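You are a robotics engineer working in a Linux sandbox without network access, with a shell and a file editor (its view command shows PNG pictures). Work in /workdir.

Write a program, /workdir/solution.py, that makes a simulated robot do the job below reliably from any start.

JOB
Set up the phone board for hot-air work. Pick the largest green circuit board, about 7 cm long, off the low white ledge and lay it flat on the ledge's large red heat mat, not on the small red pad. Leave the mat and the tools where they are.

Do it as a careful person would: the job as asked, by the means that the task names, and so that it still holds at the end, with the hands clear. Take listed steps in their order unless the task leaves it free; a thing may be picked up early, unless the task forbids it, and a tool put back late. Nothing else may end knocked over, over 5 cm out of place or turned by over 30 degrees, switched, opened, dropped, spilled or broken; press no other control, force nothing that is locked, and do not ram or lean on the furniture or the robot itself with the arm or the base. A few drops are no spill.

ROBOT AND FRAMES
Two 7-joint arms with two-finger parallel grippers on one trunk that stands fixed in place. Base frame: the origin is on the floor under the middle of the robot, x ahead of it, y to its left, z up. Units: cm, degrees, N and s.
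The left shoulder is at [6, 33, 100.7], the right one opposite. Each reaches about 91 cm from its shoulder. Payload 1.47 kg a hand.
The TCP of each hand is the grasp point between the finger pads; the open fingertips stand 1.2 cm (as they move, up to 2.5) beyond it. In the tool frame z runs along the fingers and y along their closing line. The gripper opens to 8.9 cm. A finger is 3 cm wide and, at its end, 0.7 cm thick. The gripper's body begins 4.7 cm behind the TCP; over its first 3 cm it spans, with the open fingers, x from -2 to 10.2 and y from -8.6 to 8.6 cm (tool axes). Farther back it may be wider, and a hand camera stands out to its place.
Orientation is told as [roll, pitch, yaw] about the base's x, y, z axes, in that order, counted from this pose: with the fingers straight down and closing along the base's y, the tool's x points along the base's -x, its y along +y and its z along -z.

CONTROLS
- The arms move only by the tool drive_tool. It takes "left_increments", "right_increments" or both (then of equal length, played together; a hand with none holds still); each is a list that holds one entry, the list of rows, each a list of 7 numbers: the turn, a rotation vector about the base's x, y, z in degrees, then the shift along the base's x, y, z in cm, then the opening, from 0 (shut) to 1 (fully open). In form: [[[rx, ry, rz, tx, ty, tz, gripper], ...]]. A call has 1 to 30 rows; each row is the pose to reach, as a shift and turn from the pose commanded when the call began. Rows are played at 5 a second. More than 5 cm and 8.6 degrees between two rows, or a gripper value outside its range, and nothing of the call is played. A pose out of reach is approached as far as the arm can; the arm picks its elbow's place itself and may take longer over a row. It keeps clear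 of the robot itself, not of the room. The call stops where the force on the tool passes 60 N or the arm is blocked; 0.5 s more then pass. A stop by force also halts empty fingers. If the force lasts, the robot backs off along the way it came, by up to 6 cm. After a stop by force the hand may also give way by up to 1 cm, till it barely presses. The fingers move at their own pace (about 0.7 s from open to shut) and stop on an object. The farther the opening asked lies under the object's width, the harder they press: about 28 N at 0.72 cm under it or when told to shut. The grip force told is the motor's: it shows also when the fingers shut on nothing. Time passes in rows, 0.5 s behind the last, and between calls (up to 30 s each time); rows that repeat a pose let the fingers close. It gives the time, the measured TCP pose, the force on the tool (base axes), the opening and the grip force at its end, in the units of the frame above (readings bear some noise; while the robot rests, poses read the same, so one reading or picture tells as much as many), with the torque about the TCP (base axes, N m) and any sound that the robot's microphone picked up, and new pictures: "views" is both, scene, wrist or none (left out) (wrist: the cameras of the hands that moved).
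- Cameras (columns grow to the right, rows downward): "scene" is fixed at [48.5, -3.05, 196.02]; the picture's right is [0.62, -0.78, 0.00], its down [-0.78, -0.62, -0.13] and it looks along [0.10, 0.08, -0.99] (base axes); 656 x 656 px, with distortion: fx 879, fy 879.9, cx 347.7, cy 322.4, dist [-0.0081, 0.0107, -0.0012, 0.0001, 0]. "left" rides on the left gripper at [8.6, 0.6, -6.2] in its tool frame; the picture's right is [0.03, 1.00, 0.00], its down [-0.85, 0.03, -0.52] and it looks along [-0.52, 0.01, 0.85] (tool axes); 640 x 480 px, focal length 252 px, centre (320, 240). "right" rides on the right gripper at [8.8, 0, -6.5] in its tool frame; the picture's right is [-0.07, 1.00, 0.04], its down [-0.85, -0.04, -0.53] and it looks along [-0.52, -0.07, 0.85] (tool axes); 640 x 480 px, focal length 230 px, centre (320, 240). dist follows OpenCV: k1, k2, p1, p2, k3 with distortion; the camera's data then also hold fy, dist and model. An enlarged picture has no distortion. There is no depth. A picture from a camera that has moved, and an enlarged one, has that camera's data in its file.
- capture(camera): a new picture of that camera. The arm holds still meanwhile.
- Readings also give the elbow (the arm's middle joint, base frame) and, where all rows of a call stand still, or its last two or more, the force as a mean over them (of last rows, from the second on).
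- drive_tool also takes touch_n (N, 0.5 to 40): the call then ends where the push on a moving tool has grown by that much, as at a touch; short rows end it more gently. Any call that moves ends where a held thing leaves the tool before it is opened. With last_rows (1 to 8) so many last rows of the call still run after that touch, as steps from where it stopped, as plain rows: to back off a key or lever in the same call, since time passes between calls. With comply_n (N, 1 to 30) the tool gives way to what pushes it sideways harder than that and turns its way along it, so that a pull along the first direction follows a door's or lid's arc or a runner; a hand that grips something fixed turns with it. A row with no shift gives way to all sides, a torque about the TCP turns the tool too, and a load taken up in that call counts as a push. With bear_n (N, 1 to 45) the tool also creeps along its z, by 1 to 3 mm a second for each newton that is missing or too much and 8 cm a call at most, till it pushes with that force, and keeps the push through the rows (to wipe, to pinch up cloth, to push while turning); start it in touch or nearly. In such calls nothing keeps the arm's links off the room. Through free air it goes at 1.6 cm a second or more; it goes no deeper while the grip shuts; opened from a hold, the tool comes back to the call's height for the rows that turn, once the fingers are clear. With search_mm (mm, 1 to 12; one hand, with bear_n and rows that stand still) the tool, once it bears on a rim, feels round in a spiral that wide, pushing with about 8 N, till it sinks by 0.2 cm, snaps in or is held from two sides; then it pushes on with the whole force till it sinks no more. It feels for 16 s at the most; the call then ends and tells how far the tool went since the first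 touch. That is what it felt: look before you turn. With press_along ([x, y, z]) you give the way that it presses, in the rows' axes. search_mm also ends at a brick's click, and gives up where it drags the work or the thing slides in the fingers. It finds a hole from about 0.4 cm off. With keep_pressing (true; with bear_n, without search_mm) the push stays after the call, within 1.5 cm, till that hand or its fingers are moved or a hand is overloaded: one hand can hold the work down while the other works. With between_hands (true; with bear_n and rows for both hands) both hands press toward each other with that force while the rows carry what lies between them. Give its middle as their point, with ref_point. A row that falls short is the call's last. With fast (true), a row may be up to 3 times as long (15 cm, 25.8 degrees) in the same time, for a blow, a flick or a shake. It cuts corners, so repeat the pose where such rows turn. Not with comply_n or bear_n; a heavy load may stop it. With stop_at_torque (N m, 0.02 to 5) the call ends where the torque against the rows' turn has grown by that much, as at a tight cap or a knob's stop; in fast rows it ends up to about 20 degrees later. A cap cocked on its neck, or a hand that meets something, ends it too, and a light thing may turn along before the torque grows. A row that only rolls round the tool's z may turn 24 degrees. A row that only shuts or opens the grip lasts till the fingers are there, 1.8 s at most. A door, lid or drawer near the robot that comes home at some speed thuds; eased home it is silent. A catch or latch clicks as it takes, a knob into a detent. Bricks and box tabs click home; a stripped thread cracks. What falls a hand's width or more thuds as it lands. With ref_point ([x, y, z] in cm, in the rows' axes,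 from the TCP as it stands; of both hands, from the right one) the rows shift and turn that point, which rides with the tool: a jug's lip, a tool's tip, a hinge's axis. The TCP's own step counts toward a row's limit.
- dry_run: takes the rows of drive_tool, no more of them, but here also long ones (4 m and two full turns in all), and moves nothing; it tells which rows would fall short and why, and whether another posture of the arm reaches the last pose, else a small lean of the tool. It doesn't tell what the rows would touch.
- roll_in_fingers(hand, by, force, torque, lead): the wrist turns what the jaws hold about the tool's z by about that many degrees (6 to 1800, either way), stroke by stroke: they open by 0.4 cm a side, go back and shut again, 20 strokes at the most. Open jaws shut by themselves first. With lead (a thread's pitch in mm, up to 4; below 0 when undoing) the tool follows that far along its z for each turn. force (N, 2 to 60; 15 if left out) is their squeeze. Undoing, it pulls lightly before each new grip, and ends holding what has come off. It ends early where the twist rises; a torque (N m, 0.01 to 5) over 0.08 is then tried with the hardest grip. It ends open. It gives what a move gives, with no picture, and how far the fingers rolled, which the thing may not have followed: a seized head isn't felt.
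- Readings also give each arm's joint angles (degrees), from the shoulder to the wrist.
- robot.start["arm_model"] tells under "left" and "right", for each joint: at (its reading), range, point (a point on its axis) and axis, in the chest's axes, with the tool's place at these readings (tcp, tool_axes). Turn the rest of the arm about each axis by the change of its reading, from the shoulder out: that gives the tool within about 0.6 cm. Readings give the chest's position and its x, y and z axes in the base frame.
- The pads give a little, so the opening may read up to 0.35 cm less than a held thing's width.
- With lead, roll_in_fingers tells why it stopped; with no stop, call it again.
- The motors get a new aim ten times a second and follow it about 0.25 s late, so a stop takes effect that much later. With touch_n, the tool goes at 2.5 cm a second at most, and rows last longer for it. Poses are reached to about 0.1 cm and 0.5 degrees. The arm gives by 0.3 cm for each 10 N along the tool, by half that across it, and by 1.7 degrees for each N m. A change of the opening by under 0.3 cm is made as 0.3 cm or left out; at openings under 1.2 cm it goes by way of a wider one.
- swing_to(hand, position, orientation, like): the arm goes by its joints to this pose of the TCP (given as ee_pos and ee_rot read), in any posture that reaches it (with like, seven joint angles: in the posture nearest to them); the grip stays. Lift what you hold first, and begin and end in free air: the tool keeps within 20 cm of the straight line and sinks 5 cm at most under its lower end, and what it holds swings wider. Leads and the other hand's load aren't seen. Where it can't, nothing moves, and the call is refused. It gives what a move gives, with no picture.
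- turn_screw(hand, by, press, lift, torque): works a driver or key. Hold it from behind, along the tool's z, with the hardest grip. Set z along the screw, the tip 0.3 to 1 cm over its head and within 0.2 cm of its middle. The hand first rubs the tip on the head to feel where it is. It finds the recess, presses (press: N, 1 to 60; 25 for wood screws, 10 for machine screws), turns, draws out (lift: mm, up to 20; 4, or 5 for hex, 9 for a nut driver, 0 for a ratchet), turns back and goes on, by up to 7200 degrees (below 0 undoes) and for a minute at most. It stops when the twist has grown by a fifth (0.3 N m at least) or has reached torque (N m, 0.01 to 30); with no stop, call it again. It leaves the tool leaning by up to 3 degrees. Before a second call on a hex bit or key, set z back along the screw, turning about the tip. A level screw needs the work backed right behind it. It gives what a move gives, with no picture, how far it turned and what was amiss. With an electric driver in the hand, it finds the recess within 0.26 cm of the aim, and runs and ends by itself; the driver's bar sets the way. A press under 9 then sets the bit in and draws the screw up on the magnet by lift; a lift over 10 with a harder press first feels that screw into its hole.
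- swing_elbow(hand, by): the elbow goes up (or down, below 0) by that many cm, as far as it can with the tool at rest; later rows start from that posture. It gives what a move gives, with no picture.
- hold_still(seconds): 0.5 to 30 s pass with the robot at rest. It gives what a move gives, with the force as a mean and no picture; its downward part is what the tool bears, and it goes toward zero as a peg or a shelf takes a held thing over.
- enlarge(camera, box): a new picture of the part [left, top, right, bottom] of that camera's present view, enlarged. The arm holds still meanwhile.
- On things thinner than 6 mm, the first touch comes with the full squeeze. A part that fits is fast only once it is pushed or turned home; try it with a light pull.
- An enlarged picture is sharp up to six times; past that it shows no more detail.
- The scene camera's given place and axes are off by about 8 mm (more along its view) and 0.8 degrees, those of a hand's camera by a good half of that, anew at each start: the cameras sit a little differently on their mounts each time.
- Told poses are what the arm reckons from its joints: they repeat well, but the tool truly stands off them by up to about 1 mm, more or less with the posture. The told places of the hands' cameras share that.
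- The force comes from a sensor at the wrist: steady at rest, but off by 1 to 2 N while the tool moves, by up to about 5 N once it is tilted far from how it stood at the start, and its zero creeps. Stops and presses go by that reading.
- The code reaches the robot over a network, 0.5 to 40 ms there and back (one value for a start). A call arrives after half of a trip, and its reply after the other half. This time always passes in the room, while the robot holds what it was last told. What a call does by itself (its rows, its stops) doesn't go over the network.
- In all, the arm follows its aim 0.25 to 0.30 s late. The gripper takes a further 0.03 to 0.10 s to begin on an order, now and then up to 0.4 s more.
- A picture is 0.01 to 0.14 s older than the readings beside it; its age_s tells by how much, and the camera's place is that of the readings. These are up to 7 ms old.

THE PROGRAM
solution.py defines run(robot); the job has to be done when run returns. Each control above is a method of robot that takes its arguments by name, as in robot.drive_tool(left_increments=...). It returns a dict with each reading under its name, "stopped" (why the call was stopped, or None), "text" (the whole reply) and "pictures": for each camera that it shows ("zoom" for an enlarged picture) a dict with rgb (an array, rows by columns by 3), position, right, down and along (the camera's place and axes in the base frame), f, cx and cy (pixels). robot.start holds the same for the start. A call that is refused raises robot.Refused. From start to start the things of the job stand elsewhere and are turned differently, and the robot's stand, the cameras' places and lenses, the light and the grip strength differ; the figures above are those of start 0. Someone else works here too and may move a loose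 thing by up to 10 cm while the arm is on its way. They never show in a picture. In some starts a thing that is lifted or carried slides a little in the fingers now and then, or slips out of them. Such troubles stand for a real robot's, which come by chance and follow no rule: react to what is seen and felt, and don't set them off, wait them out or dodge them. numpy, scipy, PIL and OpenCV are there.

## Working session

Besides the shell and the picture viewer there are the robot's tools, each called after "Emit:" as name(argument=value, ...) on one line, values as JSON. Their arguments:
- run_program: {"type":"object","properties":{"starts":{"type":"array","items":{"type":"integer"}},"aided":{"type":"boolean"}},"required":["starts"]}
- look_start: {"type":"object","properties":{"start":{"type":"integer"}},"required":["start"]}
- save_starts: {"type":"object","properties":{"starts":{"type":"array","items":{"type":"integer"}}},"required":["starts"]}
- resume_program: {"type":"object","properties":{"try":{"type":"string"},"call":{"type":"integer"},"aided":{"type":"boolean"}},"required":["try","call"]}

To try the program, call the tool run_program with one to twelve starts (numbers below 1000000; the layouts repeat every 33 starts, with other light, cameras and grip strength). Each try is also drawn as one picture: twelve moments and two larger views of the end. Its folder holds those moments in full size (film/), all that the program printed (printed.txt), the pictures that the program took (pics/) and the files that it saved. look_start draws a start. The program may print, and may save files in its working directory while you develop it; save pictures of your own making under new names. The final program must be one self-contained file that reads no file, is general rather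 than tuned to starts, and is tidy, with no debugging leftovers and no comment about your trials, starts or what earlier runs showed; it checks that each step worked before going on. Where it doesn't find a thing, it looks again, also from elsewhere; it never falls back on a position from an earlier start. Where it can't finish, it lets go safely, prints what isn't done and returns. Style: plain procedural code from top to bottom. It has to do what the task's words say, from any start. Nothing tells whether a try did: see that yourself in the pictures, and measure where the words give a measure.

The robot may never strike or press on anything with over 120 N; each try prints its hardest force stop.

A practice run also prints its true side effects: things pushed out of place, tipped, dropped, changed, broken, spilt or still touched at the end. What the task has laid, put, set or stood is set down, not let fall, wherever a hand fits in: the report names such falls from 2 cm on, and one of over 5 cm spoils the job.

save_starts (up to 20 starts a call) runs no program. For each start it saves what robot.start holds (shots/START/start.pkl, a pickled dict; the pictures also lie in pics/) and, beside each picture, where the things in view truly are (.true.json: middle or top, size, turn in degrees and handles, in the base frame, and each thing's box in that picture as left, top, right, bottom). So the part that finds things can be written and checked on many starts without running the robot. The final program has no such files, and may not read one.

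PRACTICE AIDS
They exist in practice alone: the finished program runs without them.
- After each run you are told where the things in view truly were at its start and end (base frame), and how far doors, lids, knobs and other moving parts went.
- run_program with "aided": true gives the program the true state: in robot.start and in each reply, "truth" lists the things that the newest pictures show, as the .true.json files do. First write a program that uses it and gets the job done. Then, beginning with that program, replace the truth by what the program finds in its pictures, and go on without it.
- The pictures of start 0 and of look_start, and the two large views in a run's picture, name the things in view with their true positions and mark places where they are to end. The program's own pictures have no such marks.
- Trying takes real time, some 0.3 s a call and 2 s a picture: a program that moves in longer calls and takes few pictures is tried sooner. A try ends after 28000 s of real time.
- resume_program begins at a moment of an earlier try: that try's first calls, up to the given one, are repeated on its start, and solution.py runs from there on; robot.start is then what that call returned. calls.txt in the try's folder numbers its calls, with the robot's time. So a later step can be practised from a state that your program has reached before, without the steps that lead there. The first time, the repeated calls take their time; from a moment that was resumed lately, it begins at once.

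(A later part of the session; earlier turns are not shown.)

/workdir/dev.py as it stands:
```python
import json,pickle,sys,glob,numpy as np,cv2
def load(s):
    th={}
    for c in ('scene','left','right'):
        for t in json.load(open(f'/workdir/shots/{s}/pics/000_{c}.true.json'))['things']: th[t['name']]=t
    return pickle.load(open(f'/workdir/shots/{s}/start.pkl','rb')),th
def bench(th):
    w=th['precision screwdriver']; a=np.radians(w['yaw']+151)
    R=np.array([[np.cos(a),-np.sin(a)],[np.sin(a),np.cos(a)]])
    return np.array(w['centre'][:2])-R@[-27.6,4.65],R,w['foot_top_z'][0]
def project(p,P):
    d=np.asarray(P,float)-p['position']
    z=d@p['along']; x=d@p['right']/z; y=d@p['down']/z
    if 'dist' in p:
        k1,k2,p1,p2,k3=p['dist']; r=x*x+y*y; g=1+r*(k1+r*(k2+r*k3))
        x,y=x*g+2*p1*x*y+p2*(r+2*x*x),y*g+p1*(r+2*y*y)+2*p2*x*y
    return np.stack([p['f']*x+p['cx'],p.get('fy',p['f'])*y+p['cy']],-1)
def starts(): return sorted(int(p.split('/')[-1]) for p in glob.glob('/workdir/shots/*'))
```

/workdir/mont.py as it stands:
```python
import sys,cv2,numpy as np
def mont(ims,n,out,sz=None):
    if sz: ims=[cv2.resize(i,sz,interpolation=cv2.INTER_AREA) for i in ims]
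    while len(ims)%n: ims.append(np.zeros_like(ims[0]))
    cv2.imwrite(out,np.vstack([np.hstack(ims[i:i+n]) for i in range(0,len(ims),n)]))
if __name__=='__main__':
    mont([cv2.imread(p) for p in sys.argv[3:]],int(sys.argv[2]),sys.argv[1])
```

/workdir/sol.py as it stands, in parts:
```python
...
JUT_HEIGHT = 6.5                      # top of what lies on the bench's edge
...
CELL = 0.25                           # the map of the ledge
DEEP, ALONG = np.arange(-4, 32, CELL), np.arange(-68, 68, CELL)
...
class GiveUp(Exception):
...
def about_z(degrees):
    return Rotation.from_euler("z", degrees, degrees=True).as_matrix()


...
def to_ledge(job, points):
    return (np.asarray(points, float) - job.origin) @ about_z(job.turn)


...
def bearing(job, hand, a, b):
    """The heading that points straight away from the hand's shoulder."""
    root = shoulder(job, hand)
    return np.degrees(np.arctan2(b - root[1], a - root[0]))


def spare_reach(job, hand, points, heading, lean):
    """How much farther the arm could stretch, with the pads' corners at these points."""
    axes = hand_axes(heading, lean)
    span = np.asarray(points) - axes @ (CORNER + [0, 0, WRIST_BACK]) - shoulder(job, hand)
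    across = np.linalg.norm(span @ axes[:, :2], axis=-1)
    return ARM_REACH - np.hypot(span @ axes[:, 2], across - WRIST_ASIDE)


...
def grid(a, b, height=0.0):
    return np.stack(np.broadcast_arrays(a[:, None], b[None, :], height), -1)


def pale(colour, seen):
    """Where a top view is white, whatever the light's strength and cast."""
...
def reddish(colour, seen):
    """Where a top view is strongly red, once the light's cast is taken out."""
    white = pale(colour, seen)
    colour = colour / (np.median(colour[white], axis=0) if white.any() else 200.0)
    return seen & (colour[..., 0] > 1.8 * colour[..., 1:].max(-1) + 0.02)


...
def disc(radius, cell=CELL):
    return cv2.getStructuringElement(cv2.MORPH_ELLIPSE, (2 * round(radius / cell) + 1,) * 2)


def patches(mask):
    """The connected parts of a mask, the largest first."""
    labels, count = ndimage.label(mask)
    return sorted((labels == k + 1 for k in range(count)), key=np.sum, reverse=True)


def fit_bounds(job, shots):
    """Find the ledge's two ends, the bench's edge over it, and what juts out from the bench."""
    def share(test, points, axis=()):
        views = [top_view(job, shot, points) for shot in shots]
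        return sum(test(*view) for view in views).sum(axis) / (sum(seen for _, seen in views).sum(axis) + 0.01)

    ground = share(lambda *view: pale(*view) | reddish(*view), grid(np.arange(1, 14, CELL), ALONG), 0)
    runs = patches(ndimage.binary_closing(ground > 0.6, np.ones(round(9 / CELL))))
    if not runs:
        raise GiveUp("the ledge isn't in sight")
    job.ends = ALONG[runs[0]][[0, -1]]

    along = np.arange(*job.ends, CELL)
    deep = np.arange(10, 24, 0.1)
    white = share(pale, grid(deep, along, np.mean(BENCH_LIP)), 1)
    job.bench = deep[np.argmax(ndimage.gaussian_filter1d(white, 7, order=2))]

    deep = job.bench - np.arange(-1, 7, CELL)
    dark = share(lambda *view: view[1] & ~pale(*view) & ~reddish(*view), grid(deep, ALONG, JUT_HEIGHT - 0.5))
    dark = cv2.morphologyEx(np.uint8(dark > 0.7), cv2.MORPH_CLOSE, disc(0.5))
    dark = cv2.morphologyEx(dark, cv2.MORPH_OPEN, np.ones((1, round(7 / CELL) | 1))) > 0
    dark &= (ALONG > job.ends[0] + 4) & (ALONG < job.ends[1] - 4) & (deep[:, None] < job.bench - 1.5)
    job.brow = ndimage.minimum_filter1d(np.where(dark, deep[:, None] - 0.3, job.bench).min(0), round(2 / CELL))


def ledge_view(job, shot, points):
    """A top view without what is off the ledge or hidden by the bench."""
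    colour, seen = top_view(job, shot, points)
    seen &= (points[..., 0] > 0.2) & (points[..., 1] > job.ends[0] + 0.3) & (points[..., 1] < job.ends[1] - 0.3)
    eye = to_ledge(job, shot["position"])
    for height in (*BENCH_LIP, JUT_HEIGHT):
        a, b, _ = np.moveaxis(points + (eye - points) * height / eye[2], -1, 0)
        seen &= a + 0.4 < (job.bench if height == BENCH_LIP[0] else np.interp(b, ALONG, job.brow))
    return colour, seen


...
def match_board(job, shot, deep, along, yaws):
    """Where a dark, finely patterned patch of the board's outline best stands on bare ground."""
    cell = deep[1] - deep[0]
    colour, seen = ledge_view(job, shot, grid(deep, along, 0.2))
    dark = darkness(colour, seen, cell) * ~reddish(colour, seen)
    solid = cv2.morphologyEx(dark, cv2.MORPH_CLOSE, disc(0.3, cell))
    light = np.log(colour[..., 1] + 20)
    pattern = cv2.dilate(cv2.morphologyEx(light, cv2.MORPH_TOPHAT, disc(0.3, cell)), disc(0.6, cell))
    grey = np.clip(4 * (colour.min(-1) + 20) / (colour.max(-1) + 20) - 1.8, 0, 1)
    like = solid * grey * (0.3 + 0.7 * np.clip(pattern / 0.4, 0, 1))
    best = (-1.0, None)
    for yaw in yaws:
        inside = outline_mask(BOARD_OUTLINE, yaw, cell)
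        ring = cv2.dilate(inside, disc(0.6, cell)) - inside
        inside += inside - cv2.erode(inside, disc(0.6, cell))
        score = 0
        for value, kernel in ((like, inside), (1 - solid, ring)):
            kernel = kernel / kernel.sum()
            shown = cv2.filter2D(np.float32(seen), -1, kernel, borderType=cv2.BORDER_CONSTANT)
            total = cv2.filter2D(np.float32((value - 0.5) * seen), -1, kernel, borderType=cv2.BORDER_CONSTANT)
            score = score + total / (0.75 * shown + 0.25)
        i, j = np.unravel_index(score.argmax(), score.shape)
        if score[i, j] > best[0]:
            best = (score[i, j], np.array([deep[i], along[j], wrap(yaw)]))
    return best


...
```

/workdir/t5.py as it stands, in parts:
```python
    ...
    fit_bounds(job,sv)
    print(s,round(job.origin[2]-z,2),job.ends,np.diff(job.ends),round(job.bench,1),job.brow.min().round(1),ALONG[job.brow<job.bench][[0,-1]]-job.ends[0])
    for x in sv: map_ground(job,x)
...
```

View /workdir/m1.png

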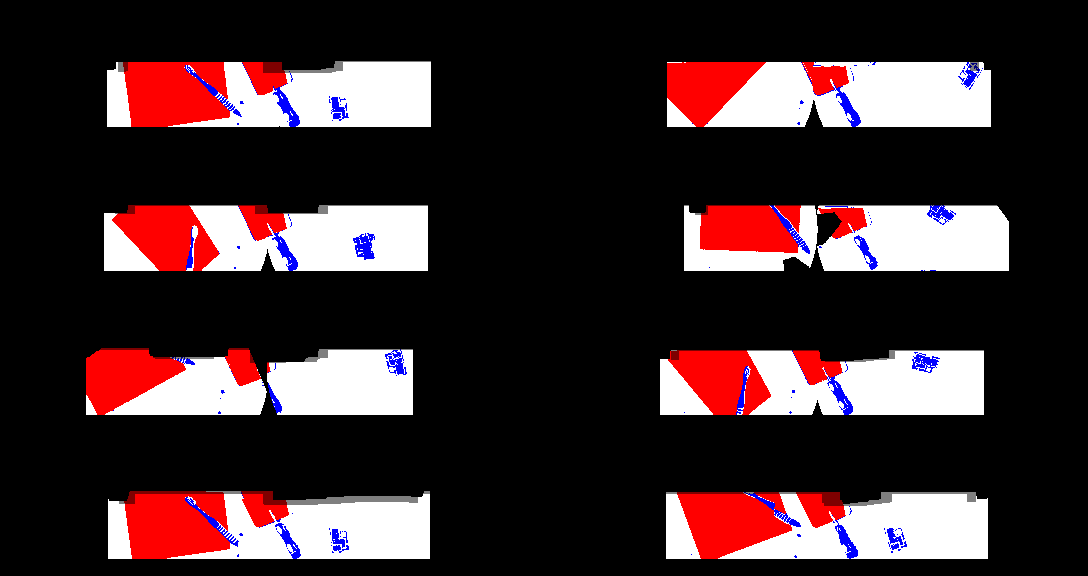

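```bash
cd /workdir && python - <<'E'
s=open('/workdir/src/4_map.py').read()
i=s.index("    deep = job.bench - np.arange(-1, 7, CELL)"); j=s.index("def ledge_view")
s=s[:i]+'''    deep = job.bench - np.arange(-1.5, 4.5, CELL)
    dark = share(lambda *view: view[1] & ~pale(*view) & ~reddish(*view), grid(deep, ALONG, JUT_HEIGHT - 0.5))
    dark = cv2.morphologyEx(np.uint8(dark > 0.6), cv2.MORPH_CLOSE, disc(0.75))
    jut = ndimage.grey_opening(np.cumprod(dark, 0).sum(0) * CELL - 1.5, round(7 / CELL))
    job.brow = job.bench - ndimage.maximum_filter1d(np.maximum(jut + 0.3, 0), round(2 / CELL))


'''+s[j:]
s=s.replace('''        score = 0
        for value, kernel in ((like, inside), (1 - solid, ring)):''','''        score = 0
        for value, kernel in ((like - 0.25, inside), (0.25 - solid, ring)):''').replace("np.float32((value - 0.5) * seen)","np.float32(value * seen)")
open('/workdir/src/4_map.py','w').write(s)
E
cat src/[1-4]*.py > sol.py; python t5.py; cat > t6.py <<'E'
from sol import *
import dev
for s in dev.starts():
    st,th=dev.load(s); o,R,z=dev.bench(th); turn=np.degrees(np.arctan2(R[1,0],R[0,0]))-.7
    d=(o+R@[-34,5])@about_z(turn)[:2,0]
    job=SimpleNamespace(read=st,turn=turn,origin=about_z(turn)@[d,0,z])
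    b=th['donor board']; c=to_ledge(job,b['centre']); y=(b['yaw']-turn+90)%180-90; m=to_ledge(job,th['worn heat mat']['top']); sd=to_ledge(job,th['precision screwdriver']['centre'])
    f=lambda h,p,hd,l=30: '%5.1f'%spare_reach(job,h,p,bearing(job,h,*p[:2]) if hd is None else hd,l)
    r1=np.array([5,sd[1]-8,0]); r2=np.array([5,sd[1]+8,0])
    print('%2d'%s,'board',c[:2].round(),'%4d'%y,'L',f('left',c,y),f('left',c,y,37),'R',f('right',c,y),'| mat L',f('left',m,None),'R',f('right',m,None),'| relay1 L',f('left',r1,None),'R',f('right',r1,bearing(job,'left',*r1[:2])),'| relay2 L',f('left',r2,0),'R',f('right',r2,0))
E
python t6.py
```

```text
10 0.0 [-40.25  41.5 ] [81.75] 16.3 11.5 [-23.75  42.5 ]
    [0.18] 0.68(0.1 0.1 1) 0.79(0.1 0.1 -1) 0.85(0.1 0.1 -1) 0.50(-0.1 -0.0 -0) 0.78(0.0 -0.0 -0) 0.82(0.0 0.1 -0) 0.78(0.1 -0.0 -1) 0.86(0.1 0.0 -1) 0.74
18 0.0 [-44.25  37.5 ] [81.75] 16.3 11.5 [-12.    44.25]
    [0.25] 0.61(0.1 -0.0 -1) 0.39(0.1 -0.2 -6) 0.74(0.1 -0.2 -1) 0.81(0.1 -0.1 0) 0.83(0.1 -0.1 0) 0.56(-0.4 -0.0 -1) 0.87(0.1 -0.1 -1) 0.88(0.0 0.0 -1) 0.68(-0.1 -0.1 -4) 0.85(0.0 -0.1 -1) 0.89(0.1 -0.1 -1) 0.72
19 0.0 [-39.5   42.25] [81.75] 16.4 11.6 [-15.5  44.5]
    [0.17] 0.79(0.2 -0.0 -1) 0.81(0.2 0.1 -1) 0.83(0.1 0.2 -1) 0.85(0.1 0.1 -1) 0.71(0.3 0.0 -3) 0.60(0.7 -0.3 -87) 0.83(0.1 -0.0 -2) 0.82(0.1 -0.0 -0) 0.73
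3 0.0 [-48.75  33.25] [82.] 16.3 14.2 [ 8.75 44.5 ]
    [0.18] 0.74(0.1 0.0 -1) 0.80(0.0 0.0 -1) 0.73(-0.0 0.1 0) 0.79(0.1 0.0 -0) [0.19] [0.28] [0.20] [0.27] [0.19] 0.71
7 0.0 [-35.75  46.75] [82.5] 16.5 13.2 [25.   40.25]
    [0.35] 0.83(0.0 -0.1 -1) 0.88(-0.1 -0.2 -1) [0.17] [0.16] [0.14] [0.30] [0.16] [0.29] [0.17] 0.7
8 0.0 [-42.5   39.25] [81.75] 16.2 11.4 [-15.5   40.25]
    [0.19] 0.85(0.1 0.1 -2) 0.88(0.1 0.0 -2) 0.87(0.1 -0.0 0) 0.91(0.1 -0.0 0) 0.91(0.1 -0.1 -0) 0.91(0.1 -0.1 -0) 0.90(0.0 -0.0 -0) 0.91(0.1 -0.0 -0) 0.7
10 0.2 [-40.    41.25] [81.25] 16.5 11.7 [-23.75  42.  ]
    0.78(0.1 0.0 -1) [0.25] 0.74(0.1 0.1 -1) 0.69(0.1 -0.0 1) 0.69
15 -0.1 [-43.5   37.75] [81.25] 16.5 11.7 [-13.5   41.75]
    [0.18] [0.20] 0.67(-0.1 0.2 0) 0.62(-0.2 0.2 0) 0.72
 0 board [  5. -18.]   15 L   0.1   1.1 R  15.3 | mat L  18.3 R  -3.2 | relay1 L   7.6 R  10.1 | relay2 L  15.0 R   7.5
 1 board [ 4. -9.]   -5 L  16.9  18.5 R  23.1 | mat L  29.6 R  -3.5 | relay1 L  21.5 R  14.2 | relay2 L  28.4 R   9.3
 2 board [  4. -10.]    0 L  11.4  12.9 R  22.5 | mat L  23.1 R  -1.4 | relay1 L  15.1 R  14.8 | relay2 L  21.9 R  10.0
 3 board [ 14. -31.]   56 L -14.0 -15.5 R  34.6 | mat L  33.0 R  21.1 | relay1 L  16.3 R  37.9 | relay2 L  25.1 R  36.0
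 4 board [  4. -15.]  -15 L  16.8  18.5 R  29.6 | mat L  34.8 R   7.5 | relay1 L  21.8 R  21.3 | relay2 L  29.8 R  17.7
 5 board [  5. -12.]   12 L   8.7   9.8 R  27.9 | mat L  24.6 R   4.5 | relay1 L  14.8 R  20.3 | relay2 L  22.1 R  16.0
 6 board [ 5. -7.]   -2 L   4.3   6.1 R  18.2 | mat L  13.2 R  -3.1 | relay1 L   6.9 R  13.6 | relay2 L  12.9 R   8.1
 7 board [ 13. -30.]   14 L  12.6  12.9 R   4.5 | mat L  46.0 R -16.2 | relay1 L  43.5 R   3.2 | relay2 L  51.3 R   1.9
 8 board [ 13. -27.]   76 L -18.1 -20.2 R  17.3 | mat L  29.5 R   5.2 | relay1 L  15.4 R  23.1 | relay2 L  23.5 R  20.3
 9 board [ 5. -9.]   -8 L  11.5  13.3 R  16.8 | mat L  23.1 R  -2.6 | relay1 L  13.7 R  11.9 | relay2 L  20.6 R   7.7
10 board [  5. -17.]    6 L   0.5   1.9 R  15.3 | mat L  17.9 R  -4.6 | relay1 L   6.9 R   9.1 | relay2 L  13.9 R   5.8
11 board [  5. -12.]   -8 L   6.9   8.6 R  13.7 | mat L  19.6 R  -5.6 | relay1 L   9.9 R   8.7 | relay2 L  16.7 R   4.9
12 board [  4. -25.]   -5 L   2.4   3.8 R  35.7 | mat L  22.8 R  15.1 | relay1 L   8.2 R  28.2 | relay2 L  16.4 R  26.4
13 board [ 11. -35.]    2 L -13.2 -11.9 R  16.5 | mat L  17.5 R  -6.5 | relay1 L   9.7 R  14.3 | relay2 L  17.3 R  11.6
14 board [ 5. -9.]   12 L   7.8   8.9 R  22.6 | mat L  20.6 R  -4.1 | relay1 L  14.8 R  14.2 | relay2 L  21.1 R   8.8
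15 board [  5. -20.]   17 L   5.0   5.5 R  34.8 | mat L  29.6 R  11.7 | relay1 L  15.8 R  26.3 | relay2 L  24.1 R  23.8
16 board [  5. -13.]    5 L   7.7   9.1 R  16.8 | mat L  22.4 R  -3.4 | relay1 L  12.6 R  11.4 | relay2 L  19.9 R   8.0
17 board [  5. -11.]    6 L   5.8   7.2 R  17.4 | mat L  18.8 R  -5.0 | relay1 L  11.4 R  10.9 | relay2 L  17.9 R   6.4
18 board [ 13. -39.]  -32 L  -6.7  -4.8 R  20.5 | mat L  27.7 R  -0.5 | relay1 L  16.6 R  20.3 | relay2 L  24.9 R  18.6
19 board [  6. -23.]   12 L  -1.8  -0.9 R  31.0 | mat L  24.8 R   4.6 | relay1 L  12.2 R  22.4 | relay2 L  19.7 R  18.4
```

```bash
cd /workdir && python - <<'E'
s=open('/workdir/src/4_map.py').read()
i=s.index("    deep = job.bench - np.arange(-1.5, 4.5, CELL)"); j=s.index("def ledge_view")
s=s[:i]+'''    deep = job.bench - np.arange(-1.75, 4.5, CELL)
    dark = share(lambda *view: view[1] & ~pale(*view) & ~reddish(*view), grid(deep, ALONG, JUT_HEIGHT - 0.5))
    dark = ndimage.uniform_filter(dark, (5, 13)) > 0.5
    jut = ndimage.grey_closing(np.cumprod(dark, 0).sum(0) * CELL - 1.75, round(5 / CELL))
    jut = ndimage.grey_opening(jut, round(7 / CELL))
    job.brow = job.bench - ndimage.maximum_filter1d(np.maximum(jut, 0), round(2 / CELL))


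'''+s[j:]
open('/workdir/src/4_map.py','w').write(s)
s=open('t5.py').read()
s=s.replace("job.brow.min().round(1),ALONG[job.brow<job.bench][[0,-1]]-job.ends[0])","[(ALONG[p][[0,-1]]-job.ends[0],job.brow[p].min().round(1)) for p in patches(job.brow<job.bench)])")
open('t5.py','w').write(s)
E
cat src/[1-4]*.py > sol.py; python t5.py | cut -c1-170
```

```text
10 0.0 [-40.25  41.5 ] [81.75] 16.3 [(array([25.  , 42.75]), np.float64(13.5))]
    [0.18] 0.68(0.1 0.1 1) 0.79(0.1 0.1 -1) 0.85(0.1 0.1 -1) 0.50(-0.1 -0.0 -0) 0.78(0.0 -0.0 -0) 0.82(0.0 0.1 -0) 0.78(0.1 -0.0 -1) 0.86(0.1 0.0 -1) 0.73
18 0.0 [-44.25  37.5 ] [81.75] 16.3 [(array([26.75, 44.5 ]), np.float64(14.5))]
    [0.25] 0.74(-0.0 0.1 -1) 0.80(0.1 -0.0 -1) 0.81(0.0 -0.1 0) 0.81(0.1 -0.1 0) 0.89(0.1 -0.1 0) 0.56(-0.4 -0.0 -1) 0.87(0.1 -0.1 -1) 0.88(0.0 0.0 -1) 0.68(-0.1 -0.1 -4)
19 0.0 [-39.5   42.25] [81.75] 16.4 [(array([26.5, 44.5]), np.float64(14.4))]
    [0.16] 0.79(0.2 -0.0 -1) 0.81(0.2 0.1 -1) 0.83(0.1 0.2 -1) 0.85(0.1 0.1 -1) 0.71(0.3 0.0 -3) 0.60(0.7 -0.3 -87) 0.83(0.1 -0.0 -2) 0.82(0.1 -0.0 -0) 0.74
3 0.0 [-48.75  33.25] [82.] 16.3 [(array([27.  , 44.75]), np.float64(14.5))]
    [0.18] 0.83(0.0 -0.0 0) 0.87(-0.1 -0.0 0) 0.80(0.1 0.1 -1) 0.82(0.1 0.0 -0) 0.30(0.2 -0.0 -6) 0.52(0.2 0.1 -3) 0.44(0.2 0.0 -5) 0.56(0.2 0.2 -3) [0.21] 0.74
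7 0.0 [-35.75  46.75] [82.5] 16.5 [(array([25.25, 40.25]), np.float64(13.0))]
    [0.35] 0.83(0.0 -0.1 -1) 0.88(-0.1 -0.2 -1) [0.17] [0.16] [0.14] [0.30] [0.16] [0.29] [0.17] 0.75
8 0.0 [-42.5   39.25] [81.75] 16.2 [(array([22.5, 40.5]), np.float64(13.4))]
    [0.19] 0.89(0.1 0.1 -2) 0.89(0.1 0.0 -2) 0.87(0.1 -0.0 0) 0.91(0.1 -0.0 0) 0.91(0.1 -0.1 -0) 0.91(0.1 -0.1 -0) 0.90(0.0 -0.0 -0) 0.91(0.1 -0.0 -0) 0.74
10 0.2 [-40.    41.25] [81.25] 16.5 [(array([24.5, 42. ]), np.float64(13.5))]
    0.78(0.1 0.0 -1) [0.25] 0.74(0.1 0.1 -1) 0.69(0.1 -0.0 1) 0.75
15 -0.1 [-43.5   37.75] [81.25] 16.5 [(array([24.75, 42.  ]), np.float64(13.2))]
    [0.18] [0.20] 0.67(-0.1 0.2 0) 0.62(-0.2 0.2 0) 0.74
```

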